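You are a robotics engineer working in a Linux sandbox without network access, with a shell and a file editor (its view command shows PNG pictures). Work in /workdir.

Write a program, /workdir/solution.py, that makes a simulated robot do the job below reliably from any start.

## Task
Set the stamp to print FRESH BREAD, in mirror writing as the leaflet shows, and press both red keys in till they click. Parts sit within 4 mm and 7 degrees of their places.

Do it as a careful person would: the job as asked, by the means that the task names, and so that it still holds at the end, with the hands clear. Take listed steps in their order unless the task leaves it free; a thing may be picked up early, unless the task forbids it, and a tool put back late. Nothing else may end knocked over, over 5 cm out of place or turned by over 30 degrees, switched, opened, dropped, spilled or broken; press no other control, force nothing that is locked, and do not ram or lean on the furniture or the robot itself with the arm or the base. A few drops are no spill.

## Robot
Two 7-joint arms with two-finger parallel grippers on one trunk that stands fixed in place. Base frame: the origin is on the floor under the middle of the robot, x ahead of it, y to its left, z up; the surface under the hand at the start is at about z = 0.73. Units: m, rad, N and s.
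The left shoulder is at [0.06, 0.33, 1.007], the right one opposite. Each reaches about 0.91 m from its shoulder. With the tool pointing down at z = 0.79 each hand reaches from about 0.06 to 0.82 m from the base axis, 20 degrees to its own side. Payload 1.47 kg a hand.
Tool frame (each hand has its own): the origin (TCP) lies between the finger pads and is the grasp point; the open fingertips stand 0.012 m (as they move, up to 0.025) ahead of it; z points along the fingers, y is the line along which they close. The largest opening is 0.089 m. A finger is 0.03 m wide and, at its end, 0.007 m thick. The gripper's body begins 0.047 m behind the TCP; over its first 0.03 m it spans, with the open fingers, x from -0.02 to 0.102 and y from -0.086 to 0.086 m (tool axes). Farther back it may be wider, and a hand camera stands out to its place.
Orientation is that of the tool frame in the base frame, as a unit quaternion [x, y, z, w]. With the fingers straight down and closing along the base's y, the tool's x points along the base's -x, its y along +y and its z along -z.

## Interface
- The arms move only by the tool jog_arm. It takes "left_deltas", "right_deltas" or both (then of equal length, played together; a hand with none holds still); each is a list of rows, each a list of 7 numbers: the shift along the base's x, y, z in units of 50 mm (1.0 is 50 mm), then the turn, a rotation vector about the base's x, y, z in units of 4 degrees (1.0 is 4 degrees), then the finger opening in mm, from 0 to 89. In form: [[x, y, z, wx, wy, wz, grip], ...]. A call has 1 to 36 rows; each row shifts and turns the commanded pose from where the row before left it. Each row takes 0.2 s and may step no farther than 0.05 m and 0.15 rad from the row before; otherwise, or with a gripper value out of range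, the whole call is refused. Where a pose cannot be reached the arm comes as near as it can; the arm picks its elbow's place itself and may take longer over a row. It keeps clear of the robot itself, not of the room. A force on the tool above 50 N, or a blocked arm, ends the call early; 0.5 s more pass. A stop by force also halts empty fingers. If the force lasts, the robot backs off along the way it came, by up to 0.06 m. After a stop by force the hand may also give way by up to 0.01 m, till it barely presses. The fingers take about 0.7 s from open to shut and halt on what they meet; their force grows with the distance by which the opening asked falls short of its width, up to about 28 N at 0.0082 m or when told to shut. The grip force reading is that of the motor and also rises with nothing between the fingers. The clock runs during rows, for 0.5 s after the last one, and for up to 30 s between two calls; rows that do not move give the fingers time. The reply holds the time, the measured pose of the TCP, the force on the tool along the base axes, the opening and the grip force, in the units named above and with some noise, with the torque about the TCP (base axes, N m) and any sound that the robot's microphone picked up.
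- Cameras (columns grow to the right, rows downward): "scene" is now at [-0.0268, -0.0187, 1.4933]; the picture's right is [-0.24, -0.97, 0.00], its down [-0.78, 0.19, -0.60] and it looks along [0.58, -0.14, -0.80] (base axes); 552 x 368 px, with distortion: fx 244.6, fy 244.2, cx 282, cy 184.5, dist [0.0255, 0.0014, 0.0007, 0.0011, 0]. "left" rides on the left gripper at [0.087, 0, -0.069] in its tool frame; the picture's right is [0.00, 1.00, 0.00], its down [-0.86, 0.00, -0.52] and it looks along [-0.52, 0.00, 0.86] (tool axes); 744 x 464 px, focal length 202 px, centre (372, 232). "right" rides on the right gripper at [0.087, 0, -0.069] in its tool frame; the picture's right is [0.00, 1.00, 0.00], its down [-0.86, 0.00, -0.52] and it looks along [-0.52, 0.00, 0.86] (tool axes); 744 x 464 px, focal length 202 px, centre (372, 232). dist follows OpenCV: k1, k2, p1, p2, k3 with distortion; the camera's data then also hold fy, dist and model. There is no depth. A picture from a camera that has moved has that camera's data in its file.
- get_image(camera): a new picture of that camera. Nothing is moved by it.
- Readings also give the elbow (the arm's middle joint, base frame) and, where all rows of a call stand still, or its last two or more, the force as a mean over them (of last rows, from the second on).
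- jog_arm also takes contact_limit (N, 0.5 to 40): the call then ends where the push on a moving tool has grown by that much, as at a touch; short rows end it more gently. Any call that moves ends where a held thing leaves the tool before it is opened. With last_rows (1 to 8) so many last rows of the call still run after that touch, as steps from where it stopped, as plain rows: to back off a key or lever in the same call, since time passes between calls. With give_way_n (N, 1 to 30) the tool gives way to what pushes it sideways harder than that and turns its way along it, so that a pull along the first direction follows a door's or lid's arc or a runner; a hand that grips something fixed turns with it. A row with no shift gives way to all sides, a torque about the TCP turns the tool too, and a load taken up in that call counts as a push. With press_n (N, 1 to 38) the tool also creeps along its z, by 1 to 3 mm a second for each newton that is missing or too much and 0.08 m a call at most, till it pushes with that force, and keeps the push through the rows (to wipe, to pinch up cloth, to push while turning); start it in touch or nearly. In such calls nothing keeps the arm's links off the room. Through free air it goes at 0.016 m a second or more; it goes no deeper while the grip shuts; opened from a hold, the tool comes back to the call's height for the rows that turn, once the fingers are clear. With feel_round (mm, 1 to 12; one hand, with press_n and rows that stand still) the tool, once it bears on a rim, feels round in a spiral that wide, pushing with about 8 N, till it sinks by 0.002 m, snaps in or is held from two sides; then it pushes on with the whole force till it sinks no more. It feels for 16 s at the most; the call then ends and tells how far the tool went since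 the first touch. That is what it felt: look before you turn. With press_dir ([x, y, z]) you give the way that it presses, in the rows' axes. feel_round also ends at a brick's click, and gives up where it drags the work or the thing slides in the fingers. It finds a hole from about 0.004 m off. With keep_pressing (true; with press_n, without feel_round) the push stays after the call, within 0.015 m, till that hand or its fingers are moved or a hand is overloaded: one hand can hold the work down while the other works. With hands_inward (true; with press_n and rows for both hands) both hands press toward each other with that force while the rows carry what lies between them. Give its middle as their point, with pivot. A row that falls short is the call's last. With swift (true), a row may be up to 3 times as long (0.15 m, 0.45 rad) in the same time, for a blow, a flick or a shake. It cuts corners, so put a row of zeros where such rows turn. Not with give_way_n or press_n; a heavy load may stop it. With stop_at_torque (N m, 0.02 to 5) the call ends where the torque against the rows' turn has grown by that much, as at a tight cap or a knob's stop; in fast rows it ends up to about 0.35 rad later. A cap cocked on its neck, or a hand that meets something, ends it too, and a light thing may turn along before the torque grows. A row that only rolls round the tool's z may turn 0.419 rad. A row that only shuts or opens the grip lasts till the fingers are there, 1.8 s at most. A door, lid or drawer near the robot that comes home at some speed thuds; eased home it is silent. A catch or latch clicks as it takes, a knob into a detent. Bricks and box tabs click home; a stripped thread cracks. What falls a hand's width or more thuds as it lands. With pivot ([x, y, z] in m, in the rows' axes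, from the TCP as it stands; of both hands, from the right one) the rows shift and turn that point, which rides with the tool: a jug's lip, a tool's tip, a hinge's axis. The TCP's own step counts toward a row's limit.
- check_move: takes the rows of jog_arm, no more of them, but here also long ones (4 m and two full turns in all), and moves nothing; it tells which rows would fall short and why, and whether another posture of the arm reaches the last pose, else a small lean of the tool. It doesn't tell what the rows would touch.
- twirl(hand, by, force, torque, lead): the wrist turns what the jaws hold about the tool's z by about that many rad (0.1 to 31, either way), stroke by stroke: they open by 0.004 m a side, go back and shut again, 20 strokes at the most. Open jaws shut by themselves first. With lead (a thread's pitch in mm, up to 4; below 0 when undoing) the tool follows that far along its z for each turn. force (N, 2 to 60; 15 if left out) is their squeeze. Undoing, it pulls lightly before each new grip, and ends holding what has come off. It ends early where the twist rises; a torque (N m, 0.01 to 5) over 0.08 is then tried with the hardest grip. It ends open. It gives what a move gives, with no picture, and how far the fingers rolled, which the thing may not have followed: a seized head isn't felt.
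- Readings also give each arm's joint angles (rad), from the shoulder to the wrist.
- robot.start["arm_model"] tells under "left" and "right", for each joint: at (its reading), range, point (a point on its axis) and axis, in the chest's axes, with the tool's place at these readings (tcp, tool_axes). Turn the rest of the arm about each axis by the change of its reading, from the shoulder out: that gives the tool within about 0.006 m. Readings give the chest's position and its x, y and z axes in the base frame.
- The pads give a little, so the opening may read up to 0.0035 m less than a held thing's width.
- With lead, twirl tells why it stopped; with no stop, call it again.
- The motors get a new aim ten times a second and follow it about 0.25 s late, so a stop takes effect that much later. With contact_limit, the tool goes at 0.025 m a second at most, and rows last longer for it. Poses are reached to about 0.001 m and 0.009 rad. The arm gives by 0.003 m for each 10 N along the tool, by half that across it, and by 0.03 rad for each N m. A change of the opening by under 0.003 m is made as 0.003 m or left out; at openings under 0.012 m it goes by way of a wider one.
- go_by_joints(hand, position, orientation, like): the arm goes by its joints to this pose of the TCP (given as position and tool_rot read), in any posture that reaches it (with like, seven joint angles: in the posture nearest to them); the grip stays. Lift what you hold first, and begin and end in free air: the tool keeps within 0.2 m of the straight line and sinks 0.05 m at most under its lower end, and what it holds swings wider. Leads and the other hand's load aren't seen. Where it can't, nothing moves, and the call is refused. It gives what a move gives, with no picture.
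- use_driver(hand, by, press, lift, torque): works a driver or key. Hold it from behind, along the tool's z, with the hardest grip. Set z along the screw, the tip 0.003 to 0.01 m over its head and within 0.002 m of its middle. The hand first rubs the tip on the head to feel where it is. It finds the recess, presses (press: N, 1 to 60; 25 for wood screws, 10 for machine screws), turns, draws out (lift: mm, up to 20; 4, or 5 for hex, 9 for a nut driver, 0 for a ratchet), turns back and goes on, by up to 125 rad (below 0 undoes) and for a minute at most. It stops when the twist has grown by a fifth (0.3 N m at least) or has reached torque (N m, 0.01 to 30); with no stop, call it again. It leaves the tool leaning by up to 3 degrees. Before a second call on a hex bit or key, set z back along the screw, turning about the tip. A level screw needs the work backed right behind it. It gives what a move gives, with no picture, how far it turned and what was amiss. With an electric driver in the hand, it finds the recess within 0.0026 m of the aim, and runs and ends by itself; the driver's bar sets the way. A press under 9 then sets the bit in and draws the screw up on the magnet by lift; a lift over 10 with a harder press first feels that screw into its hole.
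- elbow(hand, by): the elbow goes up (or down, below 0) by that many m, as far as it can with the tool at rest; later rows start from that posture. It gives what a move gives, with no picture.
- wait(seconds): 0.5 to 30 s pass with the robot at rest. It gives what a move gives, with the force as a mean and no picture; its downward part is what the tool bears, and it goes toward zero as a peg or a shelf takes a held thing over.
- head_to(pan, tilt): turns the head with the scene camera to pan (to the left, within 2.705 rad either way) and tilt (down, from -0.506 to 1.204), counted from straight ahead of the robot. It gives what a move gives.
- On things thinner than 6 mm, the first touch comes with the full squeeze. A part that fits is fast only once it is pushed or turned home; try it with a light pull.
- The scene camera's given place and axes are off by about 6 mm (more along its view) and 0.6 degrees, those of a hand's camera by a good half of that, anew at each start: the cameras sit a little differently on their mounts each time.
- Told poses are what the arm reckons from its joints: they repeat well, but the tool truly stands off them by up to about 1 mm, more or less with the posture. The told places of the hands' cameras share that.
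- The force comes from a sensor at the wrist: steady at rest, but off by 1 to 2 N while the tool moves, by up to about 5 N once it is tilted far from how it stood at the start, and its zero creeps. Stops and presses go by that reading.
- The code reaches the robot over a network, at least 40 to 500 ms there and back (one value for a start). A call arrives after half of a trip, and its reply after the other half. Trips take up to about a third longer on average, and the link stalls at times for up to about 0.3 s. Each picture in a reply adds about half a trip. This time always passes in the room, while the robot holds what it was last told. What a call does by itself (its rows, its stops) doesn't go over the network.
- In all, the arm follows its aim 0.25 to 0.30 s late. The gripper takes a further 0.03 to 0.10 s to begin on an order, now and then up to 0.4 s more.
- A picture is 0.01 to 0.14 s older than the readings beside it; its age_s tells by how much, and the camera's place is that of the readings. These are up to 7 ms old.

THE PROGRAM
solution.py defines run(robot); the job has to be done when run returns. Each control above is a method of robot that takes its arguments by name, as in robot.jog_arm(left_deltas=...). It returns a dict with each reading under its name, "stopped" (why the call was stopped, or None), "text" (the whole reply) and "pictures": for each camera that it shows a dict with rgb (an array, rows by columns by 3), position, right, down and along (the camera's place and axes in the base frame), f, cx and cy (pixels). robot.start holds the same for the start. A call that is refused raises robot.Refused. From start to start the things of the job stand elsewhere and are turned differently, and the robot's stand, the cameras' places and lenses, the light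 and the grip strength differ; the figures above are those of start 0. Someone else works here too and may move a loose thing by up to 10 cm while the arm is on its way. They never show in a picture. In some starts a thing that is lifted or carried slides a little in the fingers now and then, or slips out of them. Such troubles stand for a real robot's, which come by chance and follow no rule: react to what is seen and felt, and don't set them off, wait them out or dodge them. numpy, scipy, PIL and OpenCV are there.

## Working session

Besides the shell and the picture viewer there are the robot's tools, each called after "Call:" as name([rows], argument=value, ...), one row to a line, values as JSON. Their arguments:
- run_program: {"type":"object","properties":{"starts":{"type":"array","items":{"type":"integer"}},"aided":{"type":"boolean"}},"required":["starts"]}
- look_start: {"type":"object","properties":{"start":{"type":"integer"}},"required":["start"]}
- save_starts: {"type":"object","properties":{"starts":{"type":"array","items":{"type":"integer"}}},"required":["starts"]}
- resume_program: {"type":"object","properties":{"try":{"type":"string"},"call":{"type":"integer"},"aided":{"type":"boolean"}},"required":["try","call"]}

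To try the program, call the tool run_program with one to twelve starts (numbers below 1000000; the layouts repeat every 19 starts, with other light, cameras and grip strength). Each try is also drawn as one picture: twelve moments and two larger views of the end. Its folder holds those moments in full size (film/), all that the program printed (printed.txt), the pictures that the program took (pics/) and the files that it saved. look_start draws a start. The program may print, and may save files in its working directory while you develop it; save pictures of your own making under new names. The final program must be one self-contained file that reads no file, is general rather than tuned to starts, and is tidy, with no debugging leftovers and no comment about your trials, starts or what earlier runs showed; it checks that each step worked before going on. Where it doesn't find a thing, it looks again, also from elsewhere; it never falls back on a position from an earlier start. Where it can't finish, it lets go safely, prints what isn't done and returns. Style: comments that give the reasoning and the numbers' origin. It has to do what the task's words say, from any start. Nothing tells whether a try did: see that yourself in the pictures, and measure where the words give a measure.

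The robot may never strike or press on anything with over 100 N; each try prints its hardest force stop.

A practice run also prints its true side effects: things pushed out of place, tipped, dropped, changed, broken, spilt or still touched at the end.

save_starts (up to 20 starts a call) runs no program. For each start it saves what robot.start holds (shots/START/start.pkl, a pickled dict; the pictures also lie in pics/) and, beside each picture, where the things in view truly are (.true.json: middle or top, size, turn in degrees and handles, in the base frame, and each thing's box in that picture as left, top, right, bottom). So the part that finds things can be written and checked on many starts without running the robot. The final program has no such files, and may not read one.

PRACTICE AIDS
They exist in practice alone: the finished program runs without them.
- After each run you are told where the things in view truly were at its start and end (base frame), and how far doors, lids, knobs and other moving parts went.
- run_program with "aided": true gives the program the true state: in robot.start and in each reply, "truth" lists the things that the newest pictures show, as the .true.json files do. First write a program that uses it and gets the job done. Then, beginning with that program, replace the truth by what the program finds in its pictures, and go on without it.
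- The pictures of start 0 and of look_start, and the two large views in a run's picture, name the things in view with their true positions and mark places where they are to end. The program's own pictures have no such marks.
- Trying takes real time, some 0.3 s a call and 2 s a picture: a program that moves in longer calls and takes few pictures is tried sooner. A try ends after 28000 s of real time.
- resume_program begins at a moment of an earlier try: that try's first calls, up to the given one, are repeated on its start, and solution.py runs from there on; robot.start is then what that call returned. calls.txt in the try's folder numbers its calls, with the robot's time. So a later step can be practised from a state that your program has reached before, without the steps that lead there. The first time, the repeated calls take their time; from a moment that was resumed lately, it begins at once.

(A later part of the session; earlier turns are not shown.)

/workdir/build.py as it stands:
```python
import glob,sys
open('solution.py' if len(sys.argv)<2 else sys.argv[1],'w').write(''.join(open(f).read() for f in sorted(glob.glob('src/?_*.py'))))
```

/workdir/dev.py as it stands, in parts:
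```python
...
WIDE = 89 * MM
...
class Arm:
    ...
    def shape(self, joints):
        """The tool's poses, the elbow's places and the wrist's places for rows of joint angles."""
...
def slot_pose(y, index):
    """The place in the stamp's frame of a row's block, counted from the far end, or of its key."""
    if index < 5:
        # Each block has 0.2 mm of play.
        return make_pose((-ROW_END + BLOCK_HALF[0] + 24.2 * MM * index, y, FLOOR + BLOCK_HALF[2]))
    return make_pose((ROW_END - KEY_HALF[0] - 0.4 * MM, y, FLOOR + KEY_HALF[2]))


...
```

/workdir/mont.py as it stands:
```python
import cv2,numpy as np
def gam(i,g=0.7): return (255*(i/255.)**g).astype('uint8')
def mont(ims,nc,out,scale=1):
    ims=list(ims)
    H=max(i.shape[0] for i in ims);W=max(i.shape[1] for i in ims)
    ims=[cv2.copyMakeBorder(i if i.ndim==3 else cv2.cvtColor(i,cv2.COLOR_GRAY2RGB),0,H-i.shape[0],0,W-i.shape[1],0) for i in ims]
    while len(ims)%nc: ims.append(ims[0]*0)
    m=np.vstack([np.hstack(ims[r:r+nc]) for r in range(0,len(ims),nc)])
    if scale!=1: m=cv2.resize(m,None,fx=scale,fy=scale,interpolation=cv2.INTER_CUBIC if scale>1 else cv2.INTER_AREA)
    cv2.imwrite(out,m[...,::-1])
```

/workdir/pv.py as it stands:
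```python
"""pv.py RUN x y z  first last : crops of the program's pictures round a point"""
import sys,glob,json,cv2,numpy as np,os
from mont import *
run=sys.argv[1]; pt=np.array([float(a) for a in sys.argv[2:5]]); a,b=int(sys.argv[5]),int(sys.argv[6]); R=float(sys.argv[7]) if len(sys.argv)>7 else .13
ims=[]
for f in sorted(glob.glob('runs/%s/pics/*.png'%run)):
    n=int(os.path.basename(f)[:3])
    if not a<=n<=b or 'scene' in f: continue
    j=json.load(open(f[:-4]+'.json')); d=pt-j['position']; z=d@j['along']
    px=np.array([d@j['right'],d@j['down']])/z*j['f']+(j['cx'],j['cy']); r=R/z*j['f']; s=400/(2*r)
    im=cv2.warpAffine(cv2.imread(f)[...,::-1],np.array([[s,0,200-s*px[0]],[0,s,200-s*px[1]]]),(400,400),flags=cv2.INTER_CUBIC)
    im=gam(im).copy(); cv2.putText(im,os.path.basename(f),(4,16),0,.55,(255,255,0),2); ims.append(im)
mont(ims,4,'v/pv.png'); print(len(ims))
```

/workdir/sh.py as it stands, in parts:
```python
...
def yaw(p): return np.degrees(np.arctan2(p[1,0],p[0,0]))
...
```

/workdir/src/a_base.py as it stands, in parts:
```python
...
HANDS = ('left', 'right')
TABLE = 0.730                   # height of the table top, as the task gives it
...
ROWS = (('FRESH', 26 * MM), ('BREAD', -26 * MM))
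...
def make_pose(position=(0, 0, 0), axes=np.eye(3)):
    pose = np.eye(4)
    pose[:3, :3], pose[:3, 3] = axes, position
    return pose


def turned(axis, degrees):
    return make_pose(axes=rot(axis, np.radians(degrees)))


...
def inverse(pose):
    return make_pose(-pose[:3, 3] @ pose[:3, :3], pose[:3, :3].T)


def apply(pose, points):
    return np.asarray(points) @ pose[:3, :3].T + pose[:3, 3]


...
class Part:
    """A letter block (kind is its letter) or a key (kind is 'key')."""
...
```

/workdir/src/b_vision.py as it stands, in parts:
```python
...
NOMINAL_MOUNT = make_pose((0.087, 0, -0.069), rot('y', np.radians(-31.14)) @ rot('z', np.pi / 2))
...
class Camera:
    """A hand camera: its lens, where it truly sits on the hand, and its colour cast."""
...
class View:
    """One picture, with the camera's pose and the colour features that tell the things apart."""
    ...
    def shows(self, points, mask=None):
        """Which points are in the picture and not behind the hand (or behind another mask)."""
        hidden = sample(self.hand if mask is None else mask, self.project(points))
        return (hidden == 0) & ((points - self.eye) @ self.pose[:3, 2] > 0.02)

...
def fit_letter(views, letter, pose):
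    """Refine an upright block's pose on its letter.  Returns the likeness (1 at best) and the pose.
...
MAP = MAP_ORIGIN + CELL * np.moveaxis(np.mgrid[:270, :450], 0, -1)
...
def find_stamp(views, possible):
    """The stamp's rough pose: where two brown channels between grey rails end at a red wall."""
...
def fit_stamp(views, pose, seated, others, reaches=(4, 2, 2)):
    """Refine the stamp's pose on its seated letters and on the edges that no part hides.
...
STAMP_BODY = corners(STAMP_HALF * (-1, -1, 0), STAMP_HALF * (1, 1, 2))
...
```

View /workdir/v/pv.png

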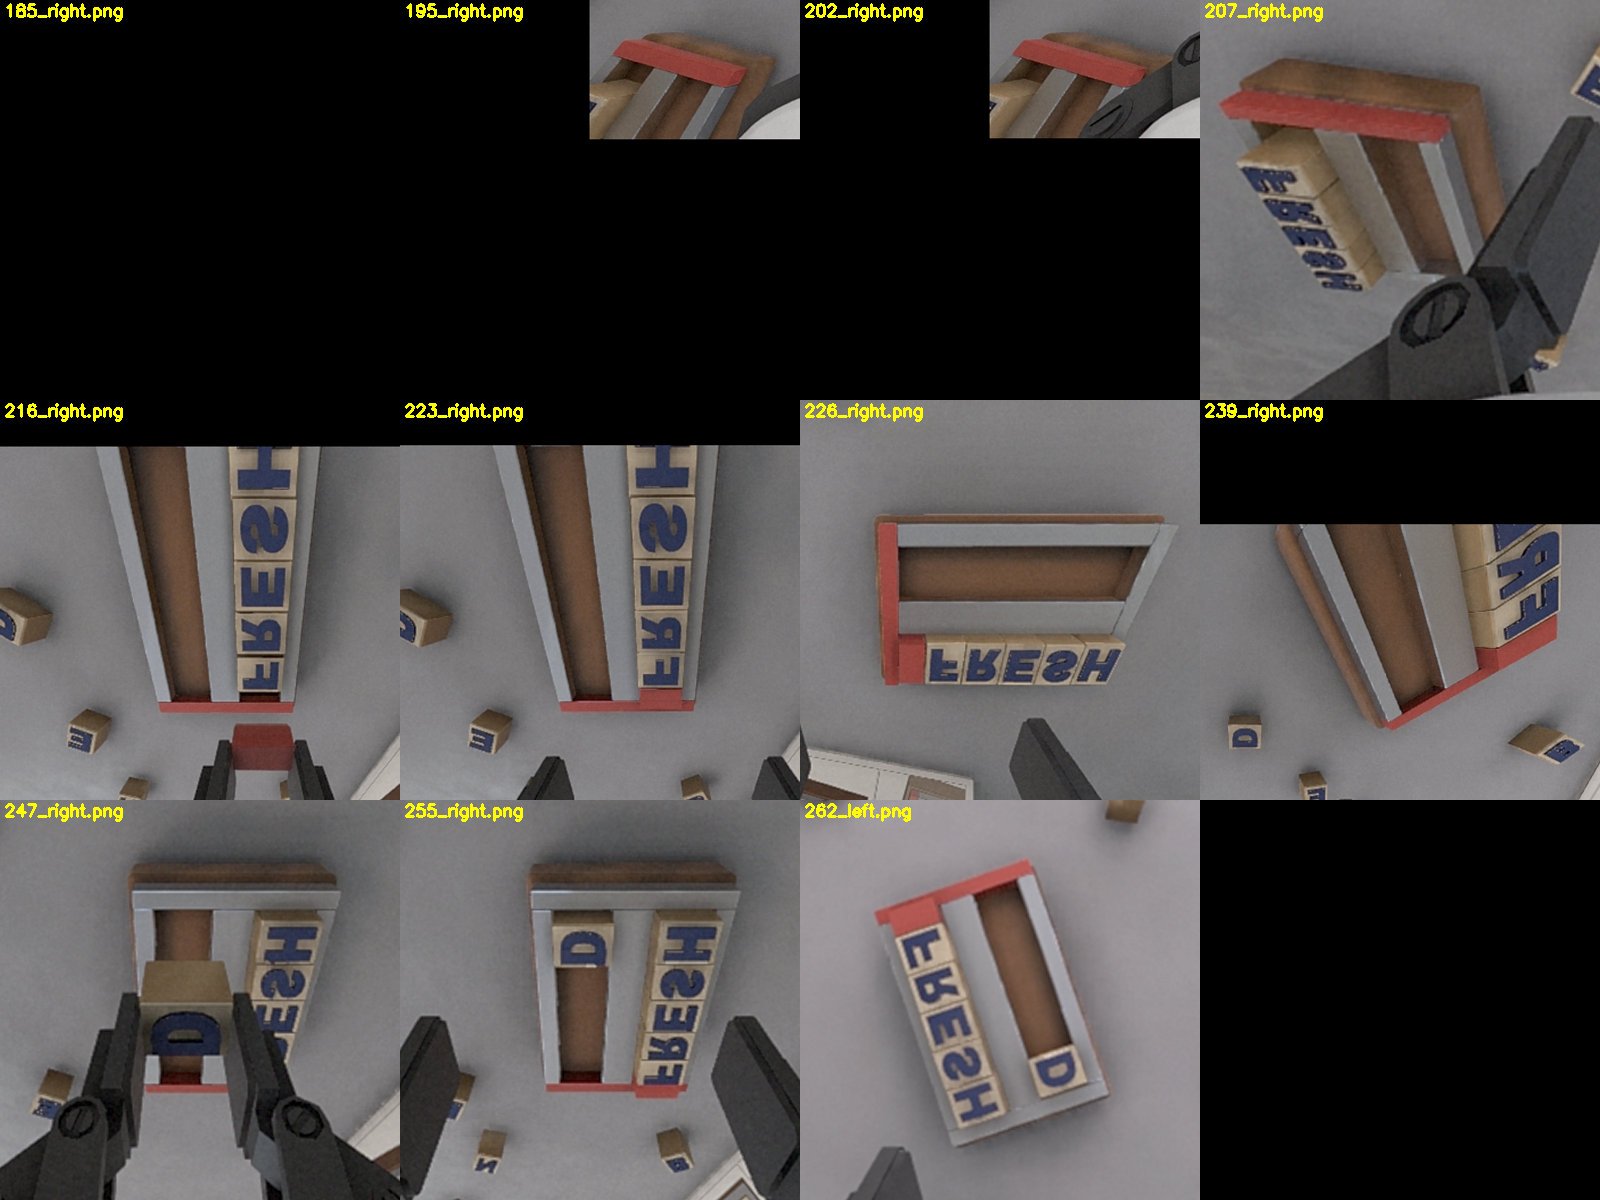

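```bash
cd /workdir && cat > t30.py <<'E'
from sh import *
import json,os
def load(run):
    out=[]
    for f in sorted(glob.glob('runs/%s/pics/*.png'%run)):
        b=os.path.basename(f)
        if b.startswith('000'): continue
        j=json.load(open(f[:-4]+'.json')); j['rgb']=cv2.imread(f)[...,::-1]
        ax=np.array([j['right'],j['down'],j['along']]).T; u,_,vt=np.linalg.svd(ax)
        out.append((b,b[4:-4],j,make_pose(j['position'],u@vt)@inverse(NOMINAL_MOUNT)))
    return out
if __name__=='__main__':
  run=sys.argv[1]
  L=load(run); cams={h:Camera([j for b,hh,j,t in L[:6] if hh==h]) for h in HANDS}
  calls=[l.split() for l in open('runs/%s/calls.txt'%run) if 'get_image' in l]
  V=[View(cams[h],j,t,WIDE) for b,h,j,t in L]
  st=fit_stamp(V[:6],find_stamp(V[:6],np.ones(MAP.shape[:2])),[],[],(4,4,2,2))
  for (b,h,j,t),v,c in list(zip(L,V,calls))[6:]:
    if not v.shows(apply(st,STAMP_BODY)).mean()>.6: print(b,c[:2],'-'); continue
    p=fit_stamp([v],st,[],[],(4,2,2))
    if p is None:
        r=find_stamp([v],np.ones(MAP.shape[:2]))
        p=None if r is None else fit_stamp([v],r,[],[],(4,4,2,2))
        if p is None and r is not None: print(b,c[:2],'rough',r[:2,3]*1e3,round(yaw(r),1)); continue
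    if p is None: print(b,c[:2],'?'); continue
    st=p; print(b,c[:2],p[:2,3]*1e3,round(yaw(p),1))
E
python3 t30.py 023_start106 | grep -v ' -$'
```

```text
069_right.png ['54', '100.6'] [600.6 -19.4] -71.0
079_right.png ['62', '112.7'] [600.1 -19.4] -70.9
087_left.png ['69', '125.2'] [598.6 -18.2] -71.1
096_left.png ['76', '140.7'] [599.  -18.4] -71.0
106_left.png ['84', '153.0'] [599.2 -18.6] -71.1
114_right.png ['91', '164.7'] [599.4 -18.4] -70.9
122_right.png ['98', '180.7'] [600.  -18.3] -70.8
132_right.png ['106', '192.7'] [600.1 -18.9] -70.8
139_left.png ['112', '204.1'] [599.1 -17.5] -71.4
148_left.png ['120', '219.3'] [598.9 -17. ] -71.0
157_left.png ['128', '231.4'] [599.1 -18.4] -71.1
165_right.png ['135', '245.3'] [599.3 -17.9] -70.8
173_right.png ['142', '258.7'] [599.1 -18.1] -71.0
182_right.png ['150', '270.8'] [599.4 -18.4] -70.8
207_right.png ['173', '311.9'] [598.9 -17.9] -70.7
226_right.png ['190', '343.4'] [599.4 -17.6] -70.9
239_right.png ['202', '364.2'] [599.9 -18. ] -70.9
247_right.png ['209', '378.3'] [600.  -18.3] -70.9
255_right.png ['217', '391.9'] [599.7 -18.1] -70.9
262_left.png ['223', '402.4'] [598.3 -16.3] -71.2
265_left.png ['226', '407.8'] [598.7 -16.9] -71.1
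268_left.png ['229', '412.5'] [598.2 -17.1] -71.1
273_left.png ['233', '421.5'] [597.9 -16.7] -70.8
276_left.png ['236', '426.3'] [598.2 -17.2] -71.4
279_left.png ['239', '436.9'] [598.6 -16.7] -71.2
287_left.png ['246', '448.9'] [584.9 -26.3] -87.3
293_left.png ['252', '460.7'] [584.8 -26.1] -87.3
297_left.png ['255', '467.2'] [585.2 -26.5] -87.3
301_left.png ['259', '477.6'] [584.7 -26.5] -87.2
309_left.png ['266', '490.7'] [584.9 -26.6] -87.1
317_left.png ['274', '503.1'] [584.9 -26.4] -87.3
343_right.png ['298', '547.5'] [585.9 -26.6] -87.0
351_right.png ['306', '559.6'] [585.7 -25.5] -87.3
354_right.png ['309', '564.5'] [585.7 -25.5] -87.3
362_right.png ['316', '579.0'] rough [ 848. -100.] -108.0
370_right.png ['324', '591.0'] [585.4 -25.3] -87.1
395_left.png ['348', '635.6'] rough [ 840. -104.] -100.0
404_left.png ['356', '647.9'] [584.  -24.7] -87.8
411_right.png ['363', '661.8'] [585.6 -25.7] -87.8
418_right.png ['370', '675.0'] rough [592. -28.] -92.0
427_right.png ['378', '687.2'] ?
444_right.png ['394', '717.8'] [586.4 -25.5] -87.3
450_right.png ['400', '730.5'] rough [592. -32.] -92.0
456_left.png ['406', '740.1'] [584.6 -25.1] -87.9
475_left.png ['424', '774.8'] [584.6 -24.3] -87.5
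489_left.png ['437', '794.8'] [584.8 -24.8] -87.5
```

```bash
cd /workdir && python3 pv.py 023_start106 .57 -.05 .76 255 309 .2
```

```text
12
```

View /workdir/v/pv.png

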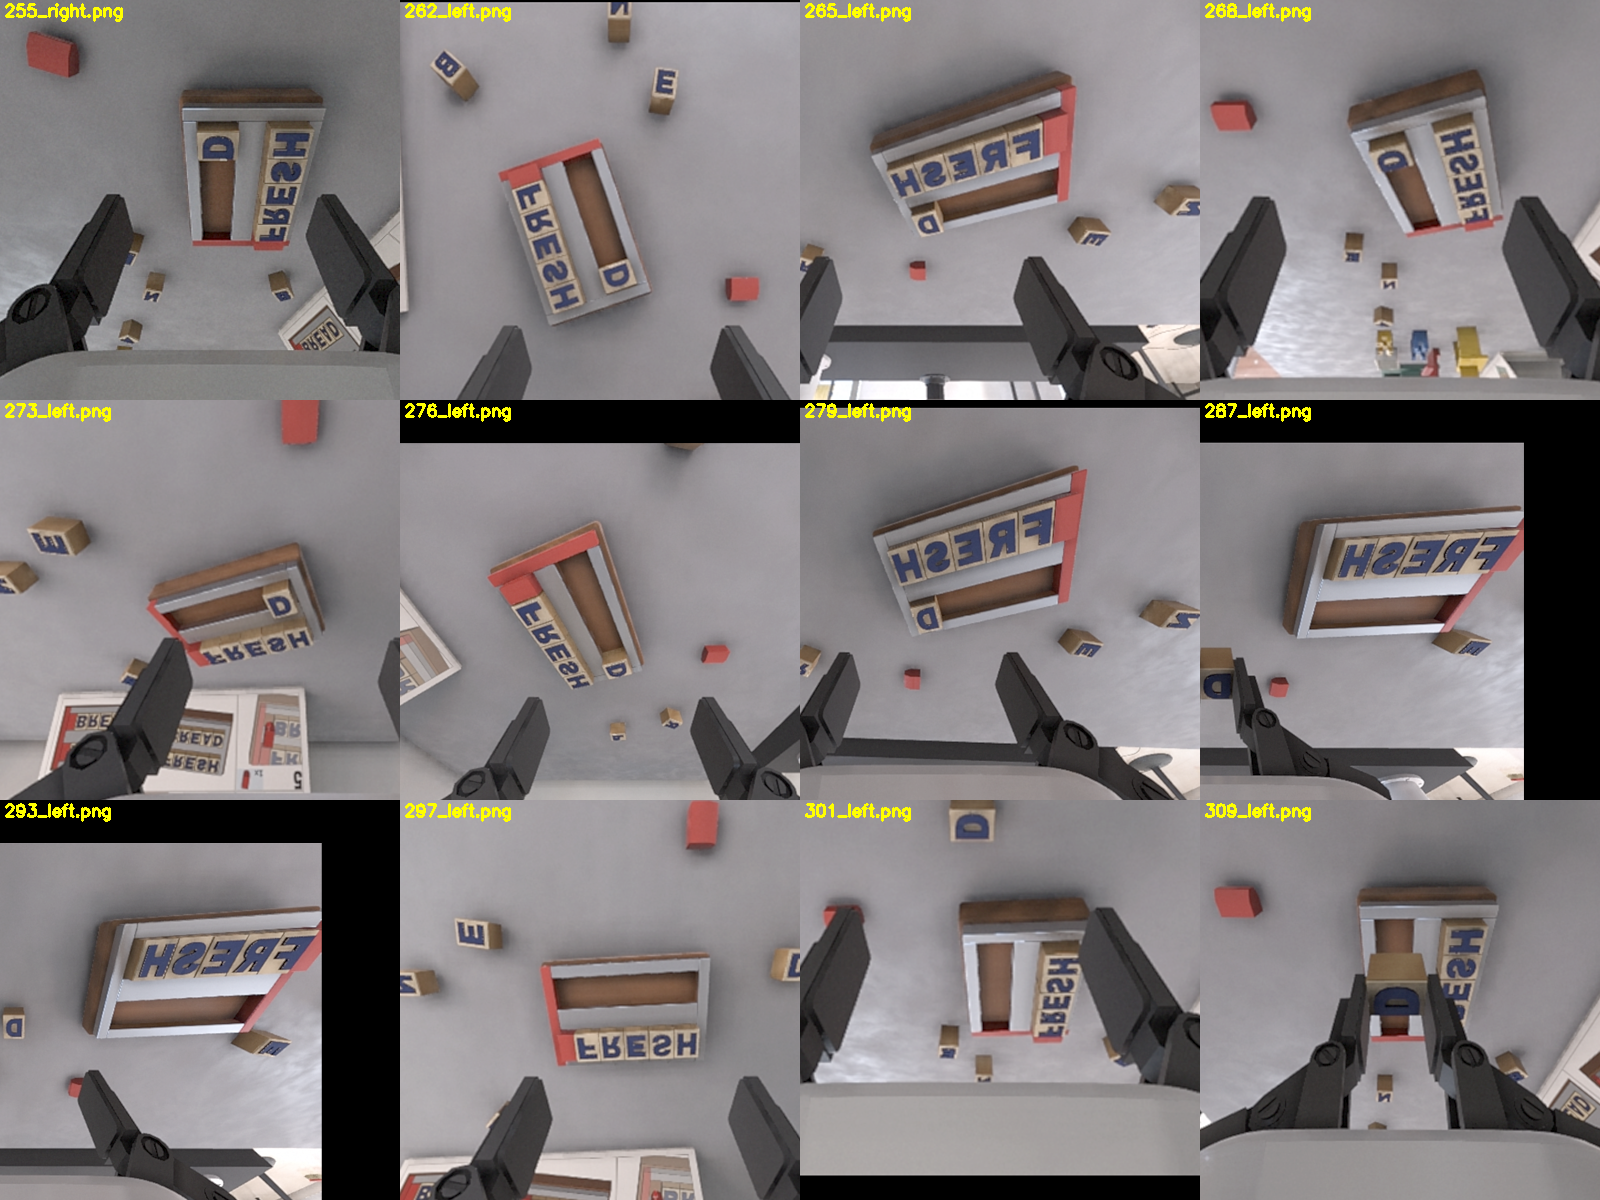

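```bash
cd /workdir && python3 t30.py 023_start109 | grep -v ' -$'; cat > t31.py <<'E'
from t30 import *
L=load('023_start106'); cams={h:Camera([j for b,hh,j,t in L[:6] if hh==h]) for h in HANDS}
V={b[:3]:View(cams[h],j,t,WIDE) for b,h,j,t in L}
st=make_pose((.5997,-.0181,TABLE))@turned('z',-70.9)
for k in '255 262 265 268 273 276 279'.split():
    v=V[k]; s=fit_stamp([v],st,[],[])
    for L_,slot in (('D',slot_pose(-.026,0)),('H',slot_pose(.026,0))):
        l,p=fit_letter([v],L_,s@slot); print(k,L_,round(l,2),rel(s@slot,p))
E
python3 t31.py
```

```text
048_right.png ['38', '65.5'] [575.  -46.3] -104.7
065_right.png ['49', '84.3'] [579.2 -49.5] -104.1
072_right.png ['55', '94.7'] [579.4 -49.6] -104.1
089_left.png ['68', '117.3'] [578.8 -46.9] -104.5
098_left.png ['76', '127.6'] [578.8 -46.8] -104.4
110_left.png ['86', '143.9'] [578.8 -46.7] -104.4
120_left.png ['94', '154.3'] [578.8 -46.7] -104.5
128_right.png ['101', '165.3'] [576.1 -46.6] -104.4
136_right.png ['108', '179.8'] [577.2 -48.2] -104.1
145_right.png ['116', '190.2'] [577.1 -47.8] -104.2
149_right.png ['119', '194.4'] [578.  -48.3] -104.3
157_right.png ['126', '207.8'] [577.2 -47.7] -104.3
166_right.png ['134', '218.6'] [577.2 -47.8] -104.3
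181_left.png ['148', '241.1'] [578.9 -47.1] -104.4
190_left.png ['156', '251.5'] [579.2 -47.1] -104.2
198_right.png ['163', '263.2'] [576.4 -46.5] -104.2
207_right.png ['171', '280.2'] [579.5 -46.7] -104.4
214_right.png ['177', '291.3'] [579.  -47.5] -104.3
217_right.png ['180', '296.3'] [577.3 -46.5] -104.2
234_right.png ['196', '322.1'] [578.1 -46.5] -104.1
247_right.png ['208', '339.8'] [578.2 -46.7] -104.1
255_right.png ['215', '351.1'] [577.9 -47. ] -103.9
263_right.png ['223', '361.4'] [577.7 -47.1] -104.0
267_right.png ['226', '366.2'] [577.1 -44. ] -103.9
274_right.png ['233', '379.4'] [577.6 -46.5] -104.2
283_right.png ['241', '389.8'] [577.8 -46.6] -103.9
286_right.png ['244', '395.8'] [577.8 -45.7] -104.1
289_right.png ['247', '400.2'] [577.6 -46.8] -104.4
292_right.png ['250', '404.1'] [578.1 -47.1] -104.0
296_right.png ['253', '408.3'] [578.7 -46.1] -104.0
300_right.png ['257', '416.4'] [577.4 -45.5] -104.0
303_right.png ['260', '428.4'] [577.8 -46.4] -104.0
311_right.png ['267', '439.6'] rough [1136. -392.] -44.0
317_right.png ['273', '449.8'] [581.2 -45.6] -95.0
321_right.png ['276', '454.7'] [581.3 -43.2] -94.8
327_left.png ['282', '465.1'] [581.8 -41.9] -94.7
330_left.png ['285', '469.8'] [582.8 -42.3] -95.0
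333_left.png ['288', '473.9'] [581.4 -41.8] -94.8
338_left.png ['292', '482.0'] [580.7 -42.5] -94.8
341_left.png ['295', '486.2'] [581.9 -43.3] -95.0
344_left.png ['298', '497.9'] [581.4 -42.2] -94.8
352_left.png ['305', '508.8'] [580.4 -41.7] -94.7
358_left.png ['311', '519.0'] [580.3 -41.8] -94.5
359_left.png ['312', '519.4'] [580.4 -41.7] -94.5
367_left.png ['319', '530.6'] [581.5 -41.8] -94.0
375_left.png ['327', '541.0'] [581.  -41.1] -94.3
378_left.png ['330', '544.0'] [580.7 -40.6] -94.7
385_left.png ['337', '555.6'] rough [584. -40.] -92.0
394_left.png ['345', '566.0'] [580.8 -41.1] -94.5
404_left.png ['355', '581.3'] rough [580. -40.] -96.0
413_left.png ['363', '591.8'] [580.9 -40.8] -94.7
417_left.png ['367', '599.5'] [581.2 -41.4] -94.3
421_left.png ['371', '605.1'] [582.7 -41.1] -94.6
424_left.png ['374', '609.2'] [581.1 -40.9] -94.3
428_left.png ['378', '617.3'] [580.3 -41.6] -94.5
432_left.png ['381', '621.4'] [581.1 -42.6] -94.4
435_left.png ['384', '633.4'] [582.1 -41. ] -95.3
442_left.png ['391', '644.1'] ?
449_left.png ['397', '654.1'] [579.5 -40.1] -94.8
453_left.png ['401', '662.7'] [579.2 -41.5] -94.6
457_left.png ['405', '671.3'] [579.3 -40.2] -95.1
464_left.png ['412', '682.5'] ?
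473_left.png ['420', '693.1'] [579.6 -40.9] -94.5
487_right.png ['434', '716.2'] rough [580. -40.] -96.0
496_right.png ['442', '727.2'] rough [580. -40.] -96.0
499_right.png ['445', '732.0'] [577.9 -42.6] -94.9
507_right.png ['453', '746.3'] rough [580. -36.] -96.0
515_right.png ['461', '757.0'] [581.9 -42.9] -94.6
532_left.png ['477', '782.9'] [580.  -41.5] -94.8
538_left.png ['483', '793.2'] [579.4 -41.5] -94.8
543_left.png ['488', '799.6'] [580.3 -40.9] -94.9
563_right.png ['507', '832.3'] [580.4 -40.8] -95.0
576_right.png ['519', '848.6'] [580.1 -40.8] -94.5
255 D 0.97 [ 2.5  0.9  0.   0.   0.  -1. ]
255 H 0.96 [ 0.4  0.9  0.   0.   0.  -0.1]
262 D 0.97 [2.4 0.6 0.  0.  0.  0.1]
262 H 0.99 [ 0.7  0.3  0.   0.   0.  -0.1]
265 D 0.95 [ 1.9 -0.5  0.   0.   0.  -1. ]
265 H 0.98 [ 0.1 -1.   0.   0.   0.  -0.3]
268 D 0.92 [ 3.2  0.4  0.   0.   0.  -0.4]
268 H 0.98 [ 1.3  0.1  0.   0.   0.  -0.2]
273 D 0.96 [ 2.9  1.7  0.   0.   0.  -0.3]
273 H 0.96 [ 1.3  1.5  0.   0.   0.  -0.4]
276 D 0.95 [2.  0.6 0.  0.  0.  1.6]
276 H 0.94 [-0.3  0.3  0.   0.   0.  -0.2]
279 D 0.97 [ 2.4 -0.4  0.   0.   0.  -0.3]
279 H 0.98 [ 0.6 -0.8  0.   0.   0.   0. ]
```

```bash
cd /workdir && python3 pv.py 023_start109 .58 -.045 .76 263 378 .16
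```

```text
25
```

View /workdir/v/pv.png

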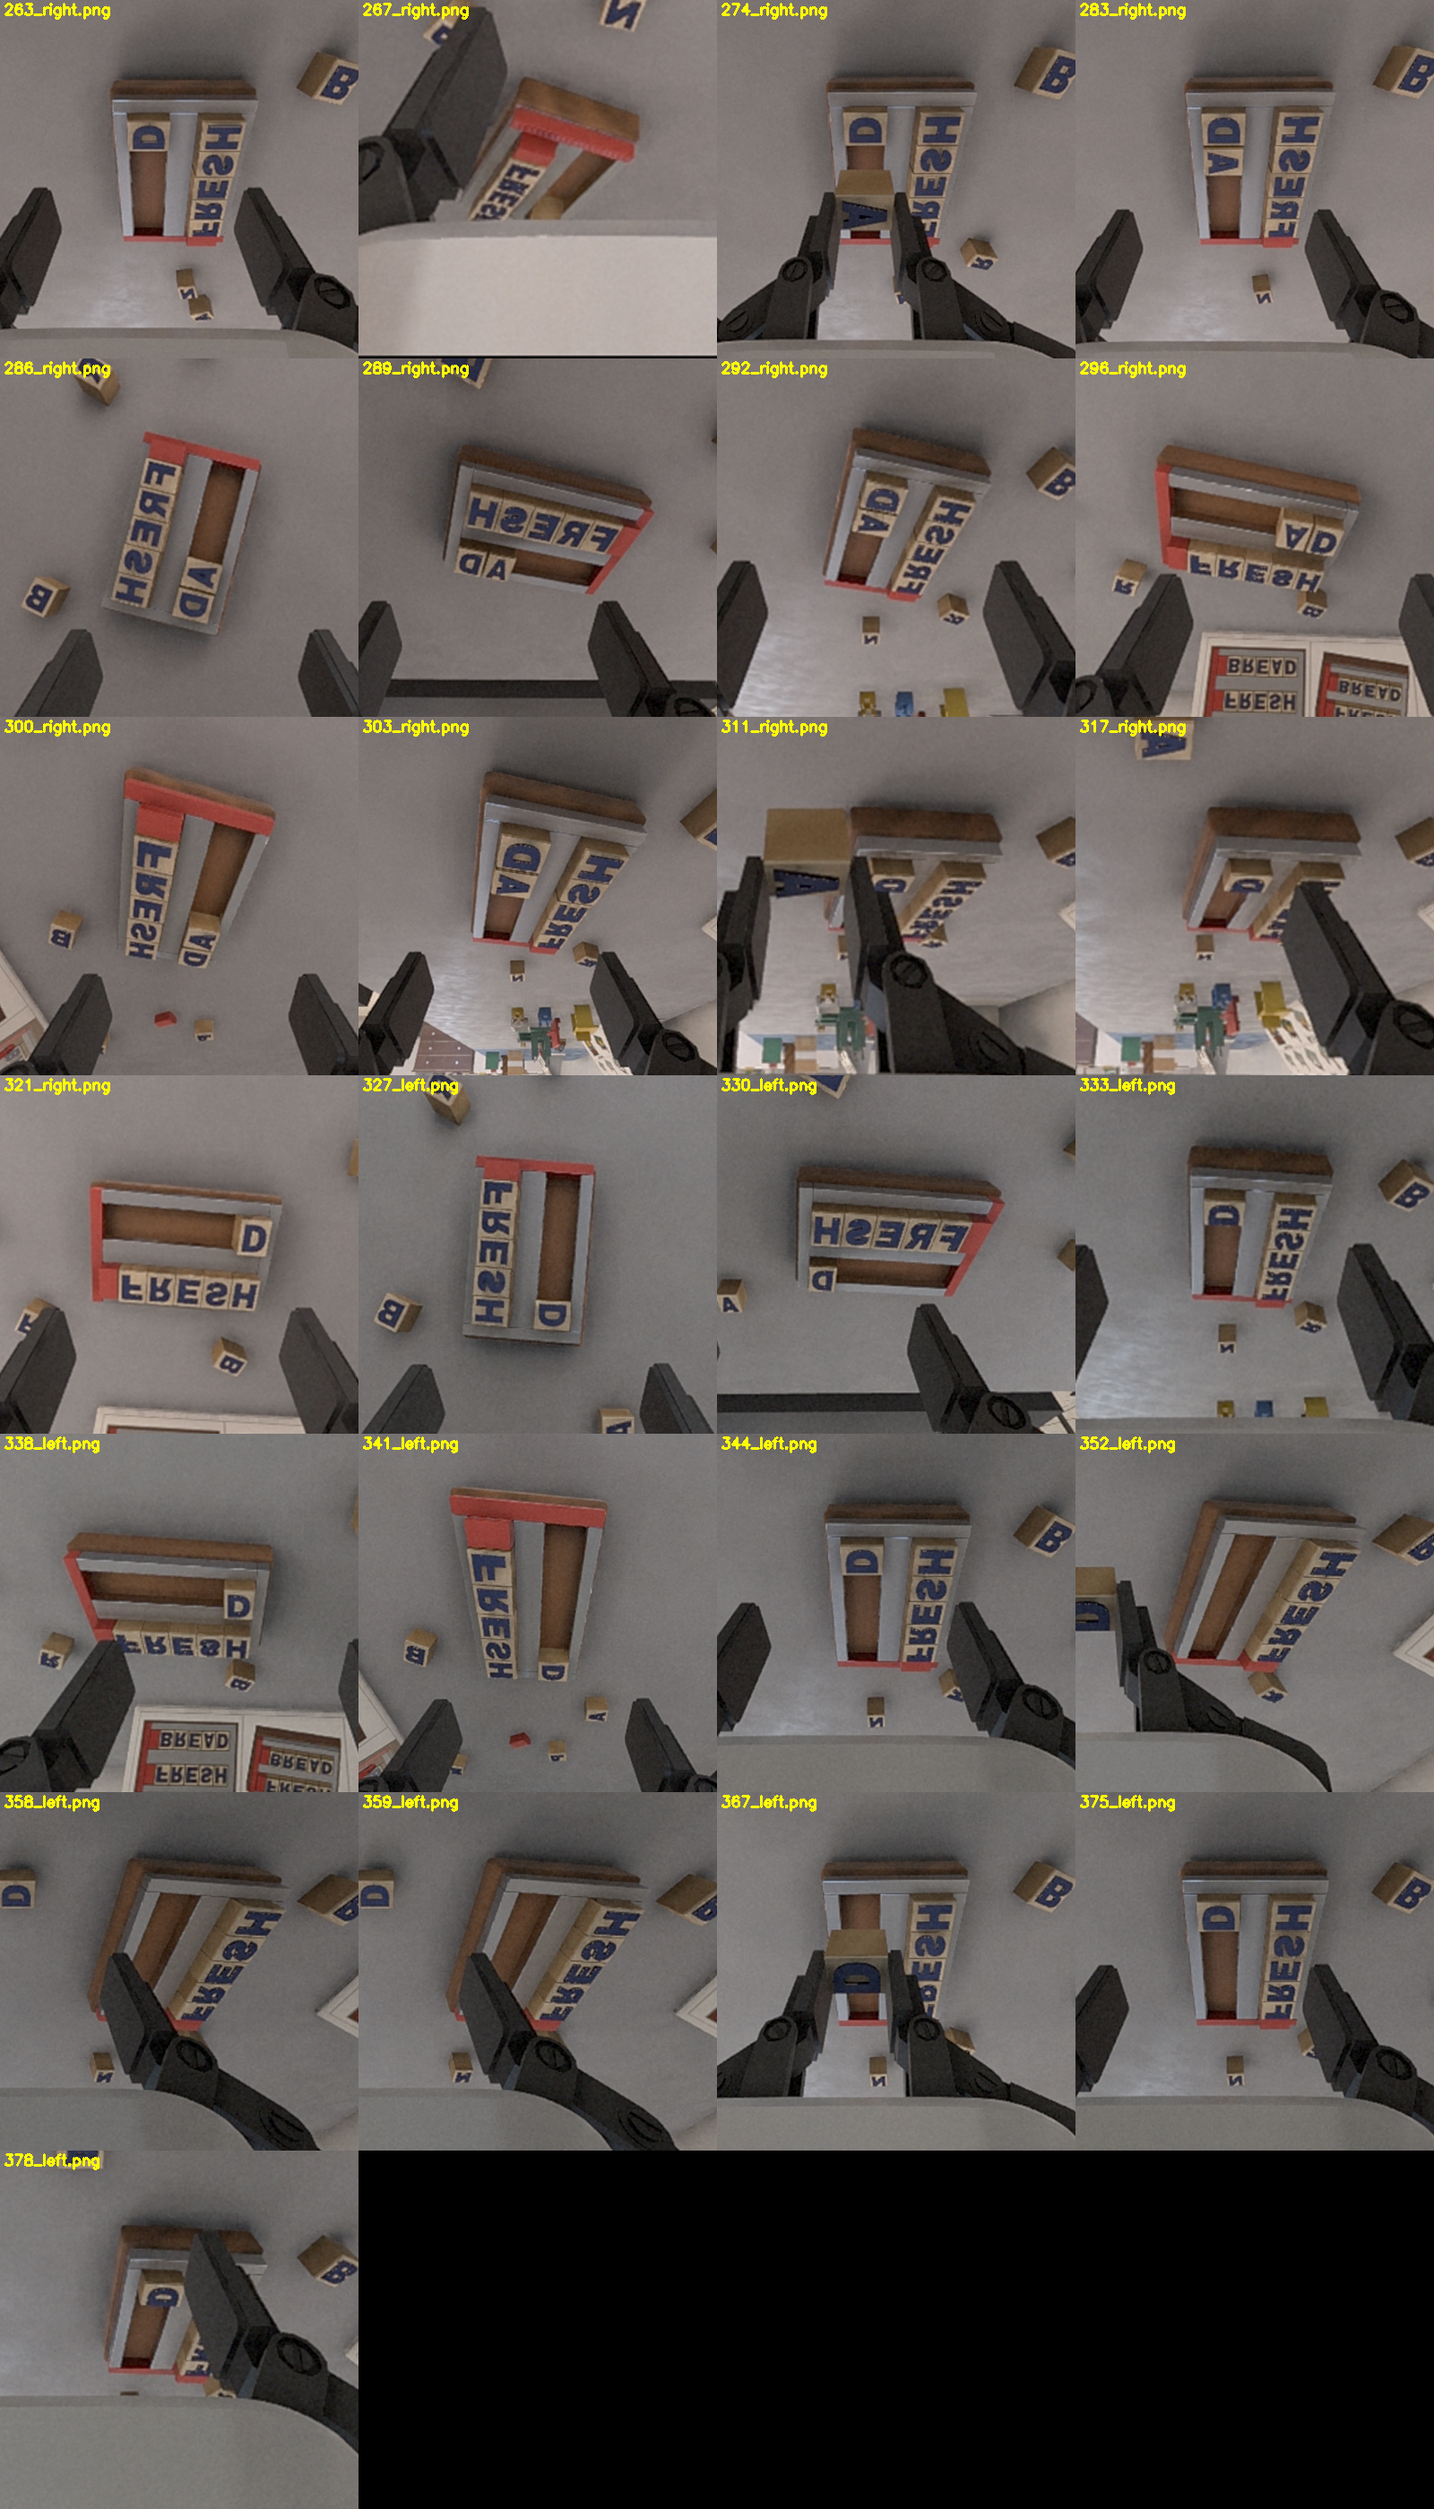

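```bash
cd /workdir && cat > t31.py <<'E'
from t30 import *
L=load('023_start109'); cams={h:Camera([j for b,hh,j,t in L[:6] if hh==h]) for h in HANDS}
V={b[:3]:View(cams[h],j,t,WIDE) for b,h,j,t in L}
for k in '255 263 274 283 286 303 321 327 344 375 394 413 417 421 453 457 473 496 515 576'.split():
    st=make_pose((.5778,-.0467,TABLE))@turned('z',-104) if int(k)<310 else make_pose((.581,-.0418,TABLE))@turned('z',-94.8)
    v=V[k]; s=fit_stamp([v],st,[],[])
    if s is None: s=st; print('nofit',end=' ')
    print(k,end=' ')
    for word,y in ROWS:
      for i,L_ in enumerate(word[::-1]):
        slot=slot_pose(y,i)
        l,p=fit_letter([v],L_,s@slot)
        if l>.85: r=rel(s@slot,p); print('%s %.1f,%.1f'%(L_,r[0],r[1]),end=' | ')
    print()
E
python3 t31.py
```

```text
255 H 0.4,0.9 | S 0.5,1.1 | E 1.2,0.4 | 
263 H 0.8,1.1 | S 0.8,1.1 | E 1.4,0.5 | R 2.0,0.6 | F 1.3,1.1 | D 0.9,0.6 | 
274 H 0.6,1.1 | S 0.6,1.3 | E 1.0,0.7 | R 1.7,0.8 | D 0.9,0.7 | 
283 H 0.8,1.5 | S 1.0,1.4 | E 1.5,0.6 | R 2.0,0.7 | F 1.5,1.1 | D 0.7,0.9 | A 2.7,0.1 | 
286 H -0.5,1.1 | S -0.6,1.1 | E -0.1,0.4 | R -0.1,0.2 | F -0.2,1.0 | D -0.5,0.8 | A 1.5,0.2 | 
303 H 1.3,1.9 | S 1.5,1.8 | E 2.2,1.1 | R 2.5,1.0 | F 2.0,1.8 | D 1.2,1.0 | A 3.2,0.3 | 
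321 H -0.1,0.7 | S 0.0,1.2 | E 0.2,0.9 | R 0.4,1.2 | F 0.3,1.2 | D 0.2,0.7 | 
327 H 1.0,0.0 | S 0.8,0.5 | E 0.9,0.4 | R 1.1,0.7 | F 0.7,0.8 | D 1.3,0.7 | 
344 H 0.7,0.2 | S 0.6,0.5 | E 1.2,0.2 | R 1.3,0.5 | F 0.2,0.6 | D 1.1,0.6 | 
375 H 1.1,0.3 | S 1.1,0.5 | E 0.8,0.1 | R 1.1,0.2 | F 0.2,0.3 | D 1.1,0.4 | 
394 H 0.5,-1.4 | S 0.6,-0.8 | E 0.6,-0.5 | R 0.7,0.1 | F 0.0,0.6 | D 1.4,-1.3 | A 1.0,-1.0 | 
413 H 0.4,-1.8 | S 0.4,-1.2 | E 0.3,-0.8 | R 0.5,-0.2 | F -0.4,0.3 | D 1.3,-1.7 | A 1.1,-1.2 | E 3.6,-0.6 | 
417 H 1.0,0.3 | S 0.7,0.8 | E 0.7,0.6 | R 0.6,0.5 | F 0.3,0.8 | D 0.7,0.6 | A 0.3,0.5 | E 3.2,0.8 | 
421 H 1.0,-0.9 | S 0.9,-0.6 | E 1.0,-0.8 | R 0.7,-0.5 | F 0.2,-0.4 | D 1.0,-0.8 | A 0.7,-0.6 | E 3.2,-0.6 | 
453 H 1.0,0.7 | S 0.8,1.0 | E 0.6,0.3 | R 0.9,0.8 | F 0.7,0.8 | D 0.9,0.8 | A 0.3,0.9 | 
457 D 1.7,0.3 | A 1.4,0.5 | 
473 H 0.4,-1.8 | S 0.2,-1.3 | E -0.0,-1.4 | R 0.4,-0.7 | F -0.6,-0.2 | D 1.0,-1.6 | A 0.7,-1.2 | E 0.5,-1.2 | 
nofit 496 H 1.3,-1.2 | S 1.3,-0.9 | E 1.7,-1.4 | R 2.0,-1.0 | F 2.0,-0.8 | D 1.1,-1.9 | A 1.2,-1.7 | E 1.3,-1.9 | R 1.7,-1.7 | 
515 H 0.2,-1.9 | S 0.3,-1.8 | E 0.5,-2.4 | R 0.9,-2.0 | F 0.8,-2.0 | D -0.1,-2.5 | A -0.1,-2.5 | E 0.1,-2.8 | R 0.2,-2.6 | B 1.2,-2.8 | 
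576 H 0.2,1.1 | S 0.2,1.4 | E 0.5,0.7 | R 0.8,1.1 | F 0.6,0.9 | D -0.2,0.8 | A -0.4,0.8 | E -0.6,0.3 | R -0.0,0.4 | B -0.6,0.4 | 
```

```bash
cd /workdir && cat > t32.py <<'E'
from t30 import *
L=load('023_start109'); cams={h:Camera([j for b,hh,j,t in L[:6] if hh==h]) for h in HANDS}
V={b[:3]:View(cams[h],j,t,WIDE) for b,h,j,t in L}
old=make_pose((.5778,-.0467,TABLE))@turned('z',-104); new=make_pose((.581,-.0425,TABLE))@turned('z',-94.8)
seated=[]
for (w,y),n in zip(ROWS,(6,1)):
    for i,k in enumerate([*w[::-1],'key'][:n]):
        p=Part(k); p.slot=slot_pose(y,i); seated.append(p)
s=old
for i in range(4):
    s=fit_stamp([V['321']],s,seated,[]); print(None if s is None else rel(new,s))
    if s is None: break
E
python3 t32.py
cat > srch.py <<'E'
"""list runs of looks without a jog (searches) in tries"""
import sys,glob,os
for d in sys.argv[1:]:
    calls=[l.split() for l in open(d+'/calls.txt')]
    pics=sorted(os.path.basename(f)[:3] for f in glob.glob(d+'/pics/*.png') if not os.path.basename(f).startswith('000'))
    k=0; runs=[]; cur=[]; jogs=0
    for c in calls:
        if c[3]=='get_image':
            if jogs>1:
                runs.append(cur); cur=[]
            cur.append(pics[k]); k+=1; jogs=0
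        elif c[3]=='jog_arm': jogs+=1
    runs.append(cur)
    print(d,len(calls),[(r[0],r[-1],len(r)) for r in runs if len(r)>=4])
E
python3 srch.py runs/023_*
```

```text
[ 3.1 -2.5  0.   0.   0.  -6.3]
[ 0.9  0.5  0.   0.   0.  -0.8]
[ 1.   0.6  0.   0.   0.  -0.1]
[ 1.   0.6  0.   0.   0.  -0.1]
runs/023_start100 365 [('015', '048', 7), ('163', '178', 4)]
runs/023_start101 361 [('014', '047', 7)]
runs/023_start102 416 [('015', '053', 8), ('174', '201', 6)]
runs/023_start103 385 [('015', '048', 7)]
runs/023_start104 475 [('014', '052', 8), ('187', '201', 4), ('209', '220', 4), ('308', '334', 7), ('347', '369', 7)]
runs/023_start105 364 [('014', '050', 7), ('157', '174', 4), ('326', '336', 4)]
runs/023_start106 440 [('014', '047', 7), ('255', '279', 7)]
runs/023_start107 392 [('019', '057', 8)]
runs/023_start108 404 [('014', '047', 7)]
runs/023_start109 522 [('014', '048', 7), ('283', '303', 7), ('317', '344', 8), ('413', '435', 7)]
runs/023_start110 393 [('014', '047', 7), ('167', '181', 4)]
runs/023_start111 367 [('017', '055', 7)]
```

```bash
cd /workdir && python3 pv.py 023_start104 .61 .062 .76 296 385 .2; python3 t30.py 023_start104 | grep -v ' -$' | sed -n 18,60p
```

```text
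18
209_left.png ['175', '324.7'] [612.4  60.1] 90.5
213_left.png ['179', '334.3'] [612.3  59.5] 89.8
220_left.png ['185', '345.6'] [613.   59.8] 90.4
237_left.png ['201', '373.3'] [611.9  61.1] 90.4
252_right.png ['215', '396.8'] [610.7  61.2] 90.6
260_right.png ['222', '409.4'] [611.   60.9] 90.9
268_right.png ['230', '421.3'] [611.1  60.6] 90.7
272_right.png ['233', '426.6'] [610.6  59.7] 90.6
279_right.png ['240', '441.6'] rough [988. 124.] -104.0
288_right.png ['248', '453.7'] [611.2  59.9] 90.9
291_right.png ['251', '457.8'] [611.2  60.9] 90.5
300_right.png ['259', '472.5'] rough [932.  96.] -104.0
308_right.png ['267', '484.9'] rough [612.  56.] 92.0
317_left.png ['275', '499.3'] [612.4  61.3] 90.4
320_left.png ['278', '505.2'] [613.   61.2] 90.4
323_left.png ['281', '509.4'] [612.5  60.4] 90.1
327_left.png ['285', '518.5'] [612.2  60.3] 90.2
330_left.png ['288', '523.3'] [612.9  60.5] 90.7
334_left.png ['291', '536.1'] [612.7  60.2] 90.3
341_left.png ['298', '548.2'] rough [876.  72.] -112.0
347_left.png ['304', '558.5'] [611.2  59.4] 90.5
352_left.png ['308', '568.0'] [612.3  60.8] 90.0
355_left.png ['311', '574.5'] [612.4  60.2] 90.6
358_left.png ['314', '579.0'] [611.   60.7] 89.9
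362_left.png ['318', '588.0'] [612.3  59.5] 89.5
369_left.png ['324', '605.0'] [610.7  61.8] 90.2
377_left.png ['332', '623.0'] [611.7  59.2] 90.3
384_left.png ['338', '634.4'] [611.3  59.5] 90.4
387_left.png ['341', '638.4'] [612.8  60.5] 90.2
391_left.png ['345', '646.6'] [611.3  59.3] 89.9
399_left.png ['352', '661.1'] rough [860.  92.] -100.0
407_left.png ['360', '673.0'] rough [612.  60.] 88.0
411_left.png ['364', '681.5'] [613.5  59.1] 89.8
420_left.png ['372', '699.2'] rough [860.  88.] -100.0
428_left.png ['380', '711.2'] rough [612.  60.] 88.0
443_right.png ['394', '736.2'] rough [924.  32.] -104.0
451_right.png ['402', '748.2'] rough [612.  56.] 92.0
484_left.png ['434', '812.2'] [860.1  83. ] -104.9
491_left.png ['440', '823.7'] rough [860.  80.] -108.0
502_left.png ['451', '843.0'] rough [612.  60.] 88.0
508_left.png ['457', '852.8'] rough [612.  60.] 92.0
524_left.png ['472', '879.4'] rough [860.  84.] -104.0
```

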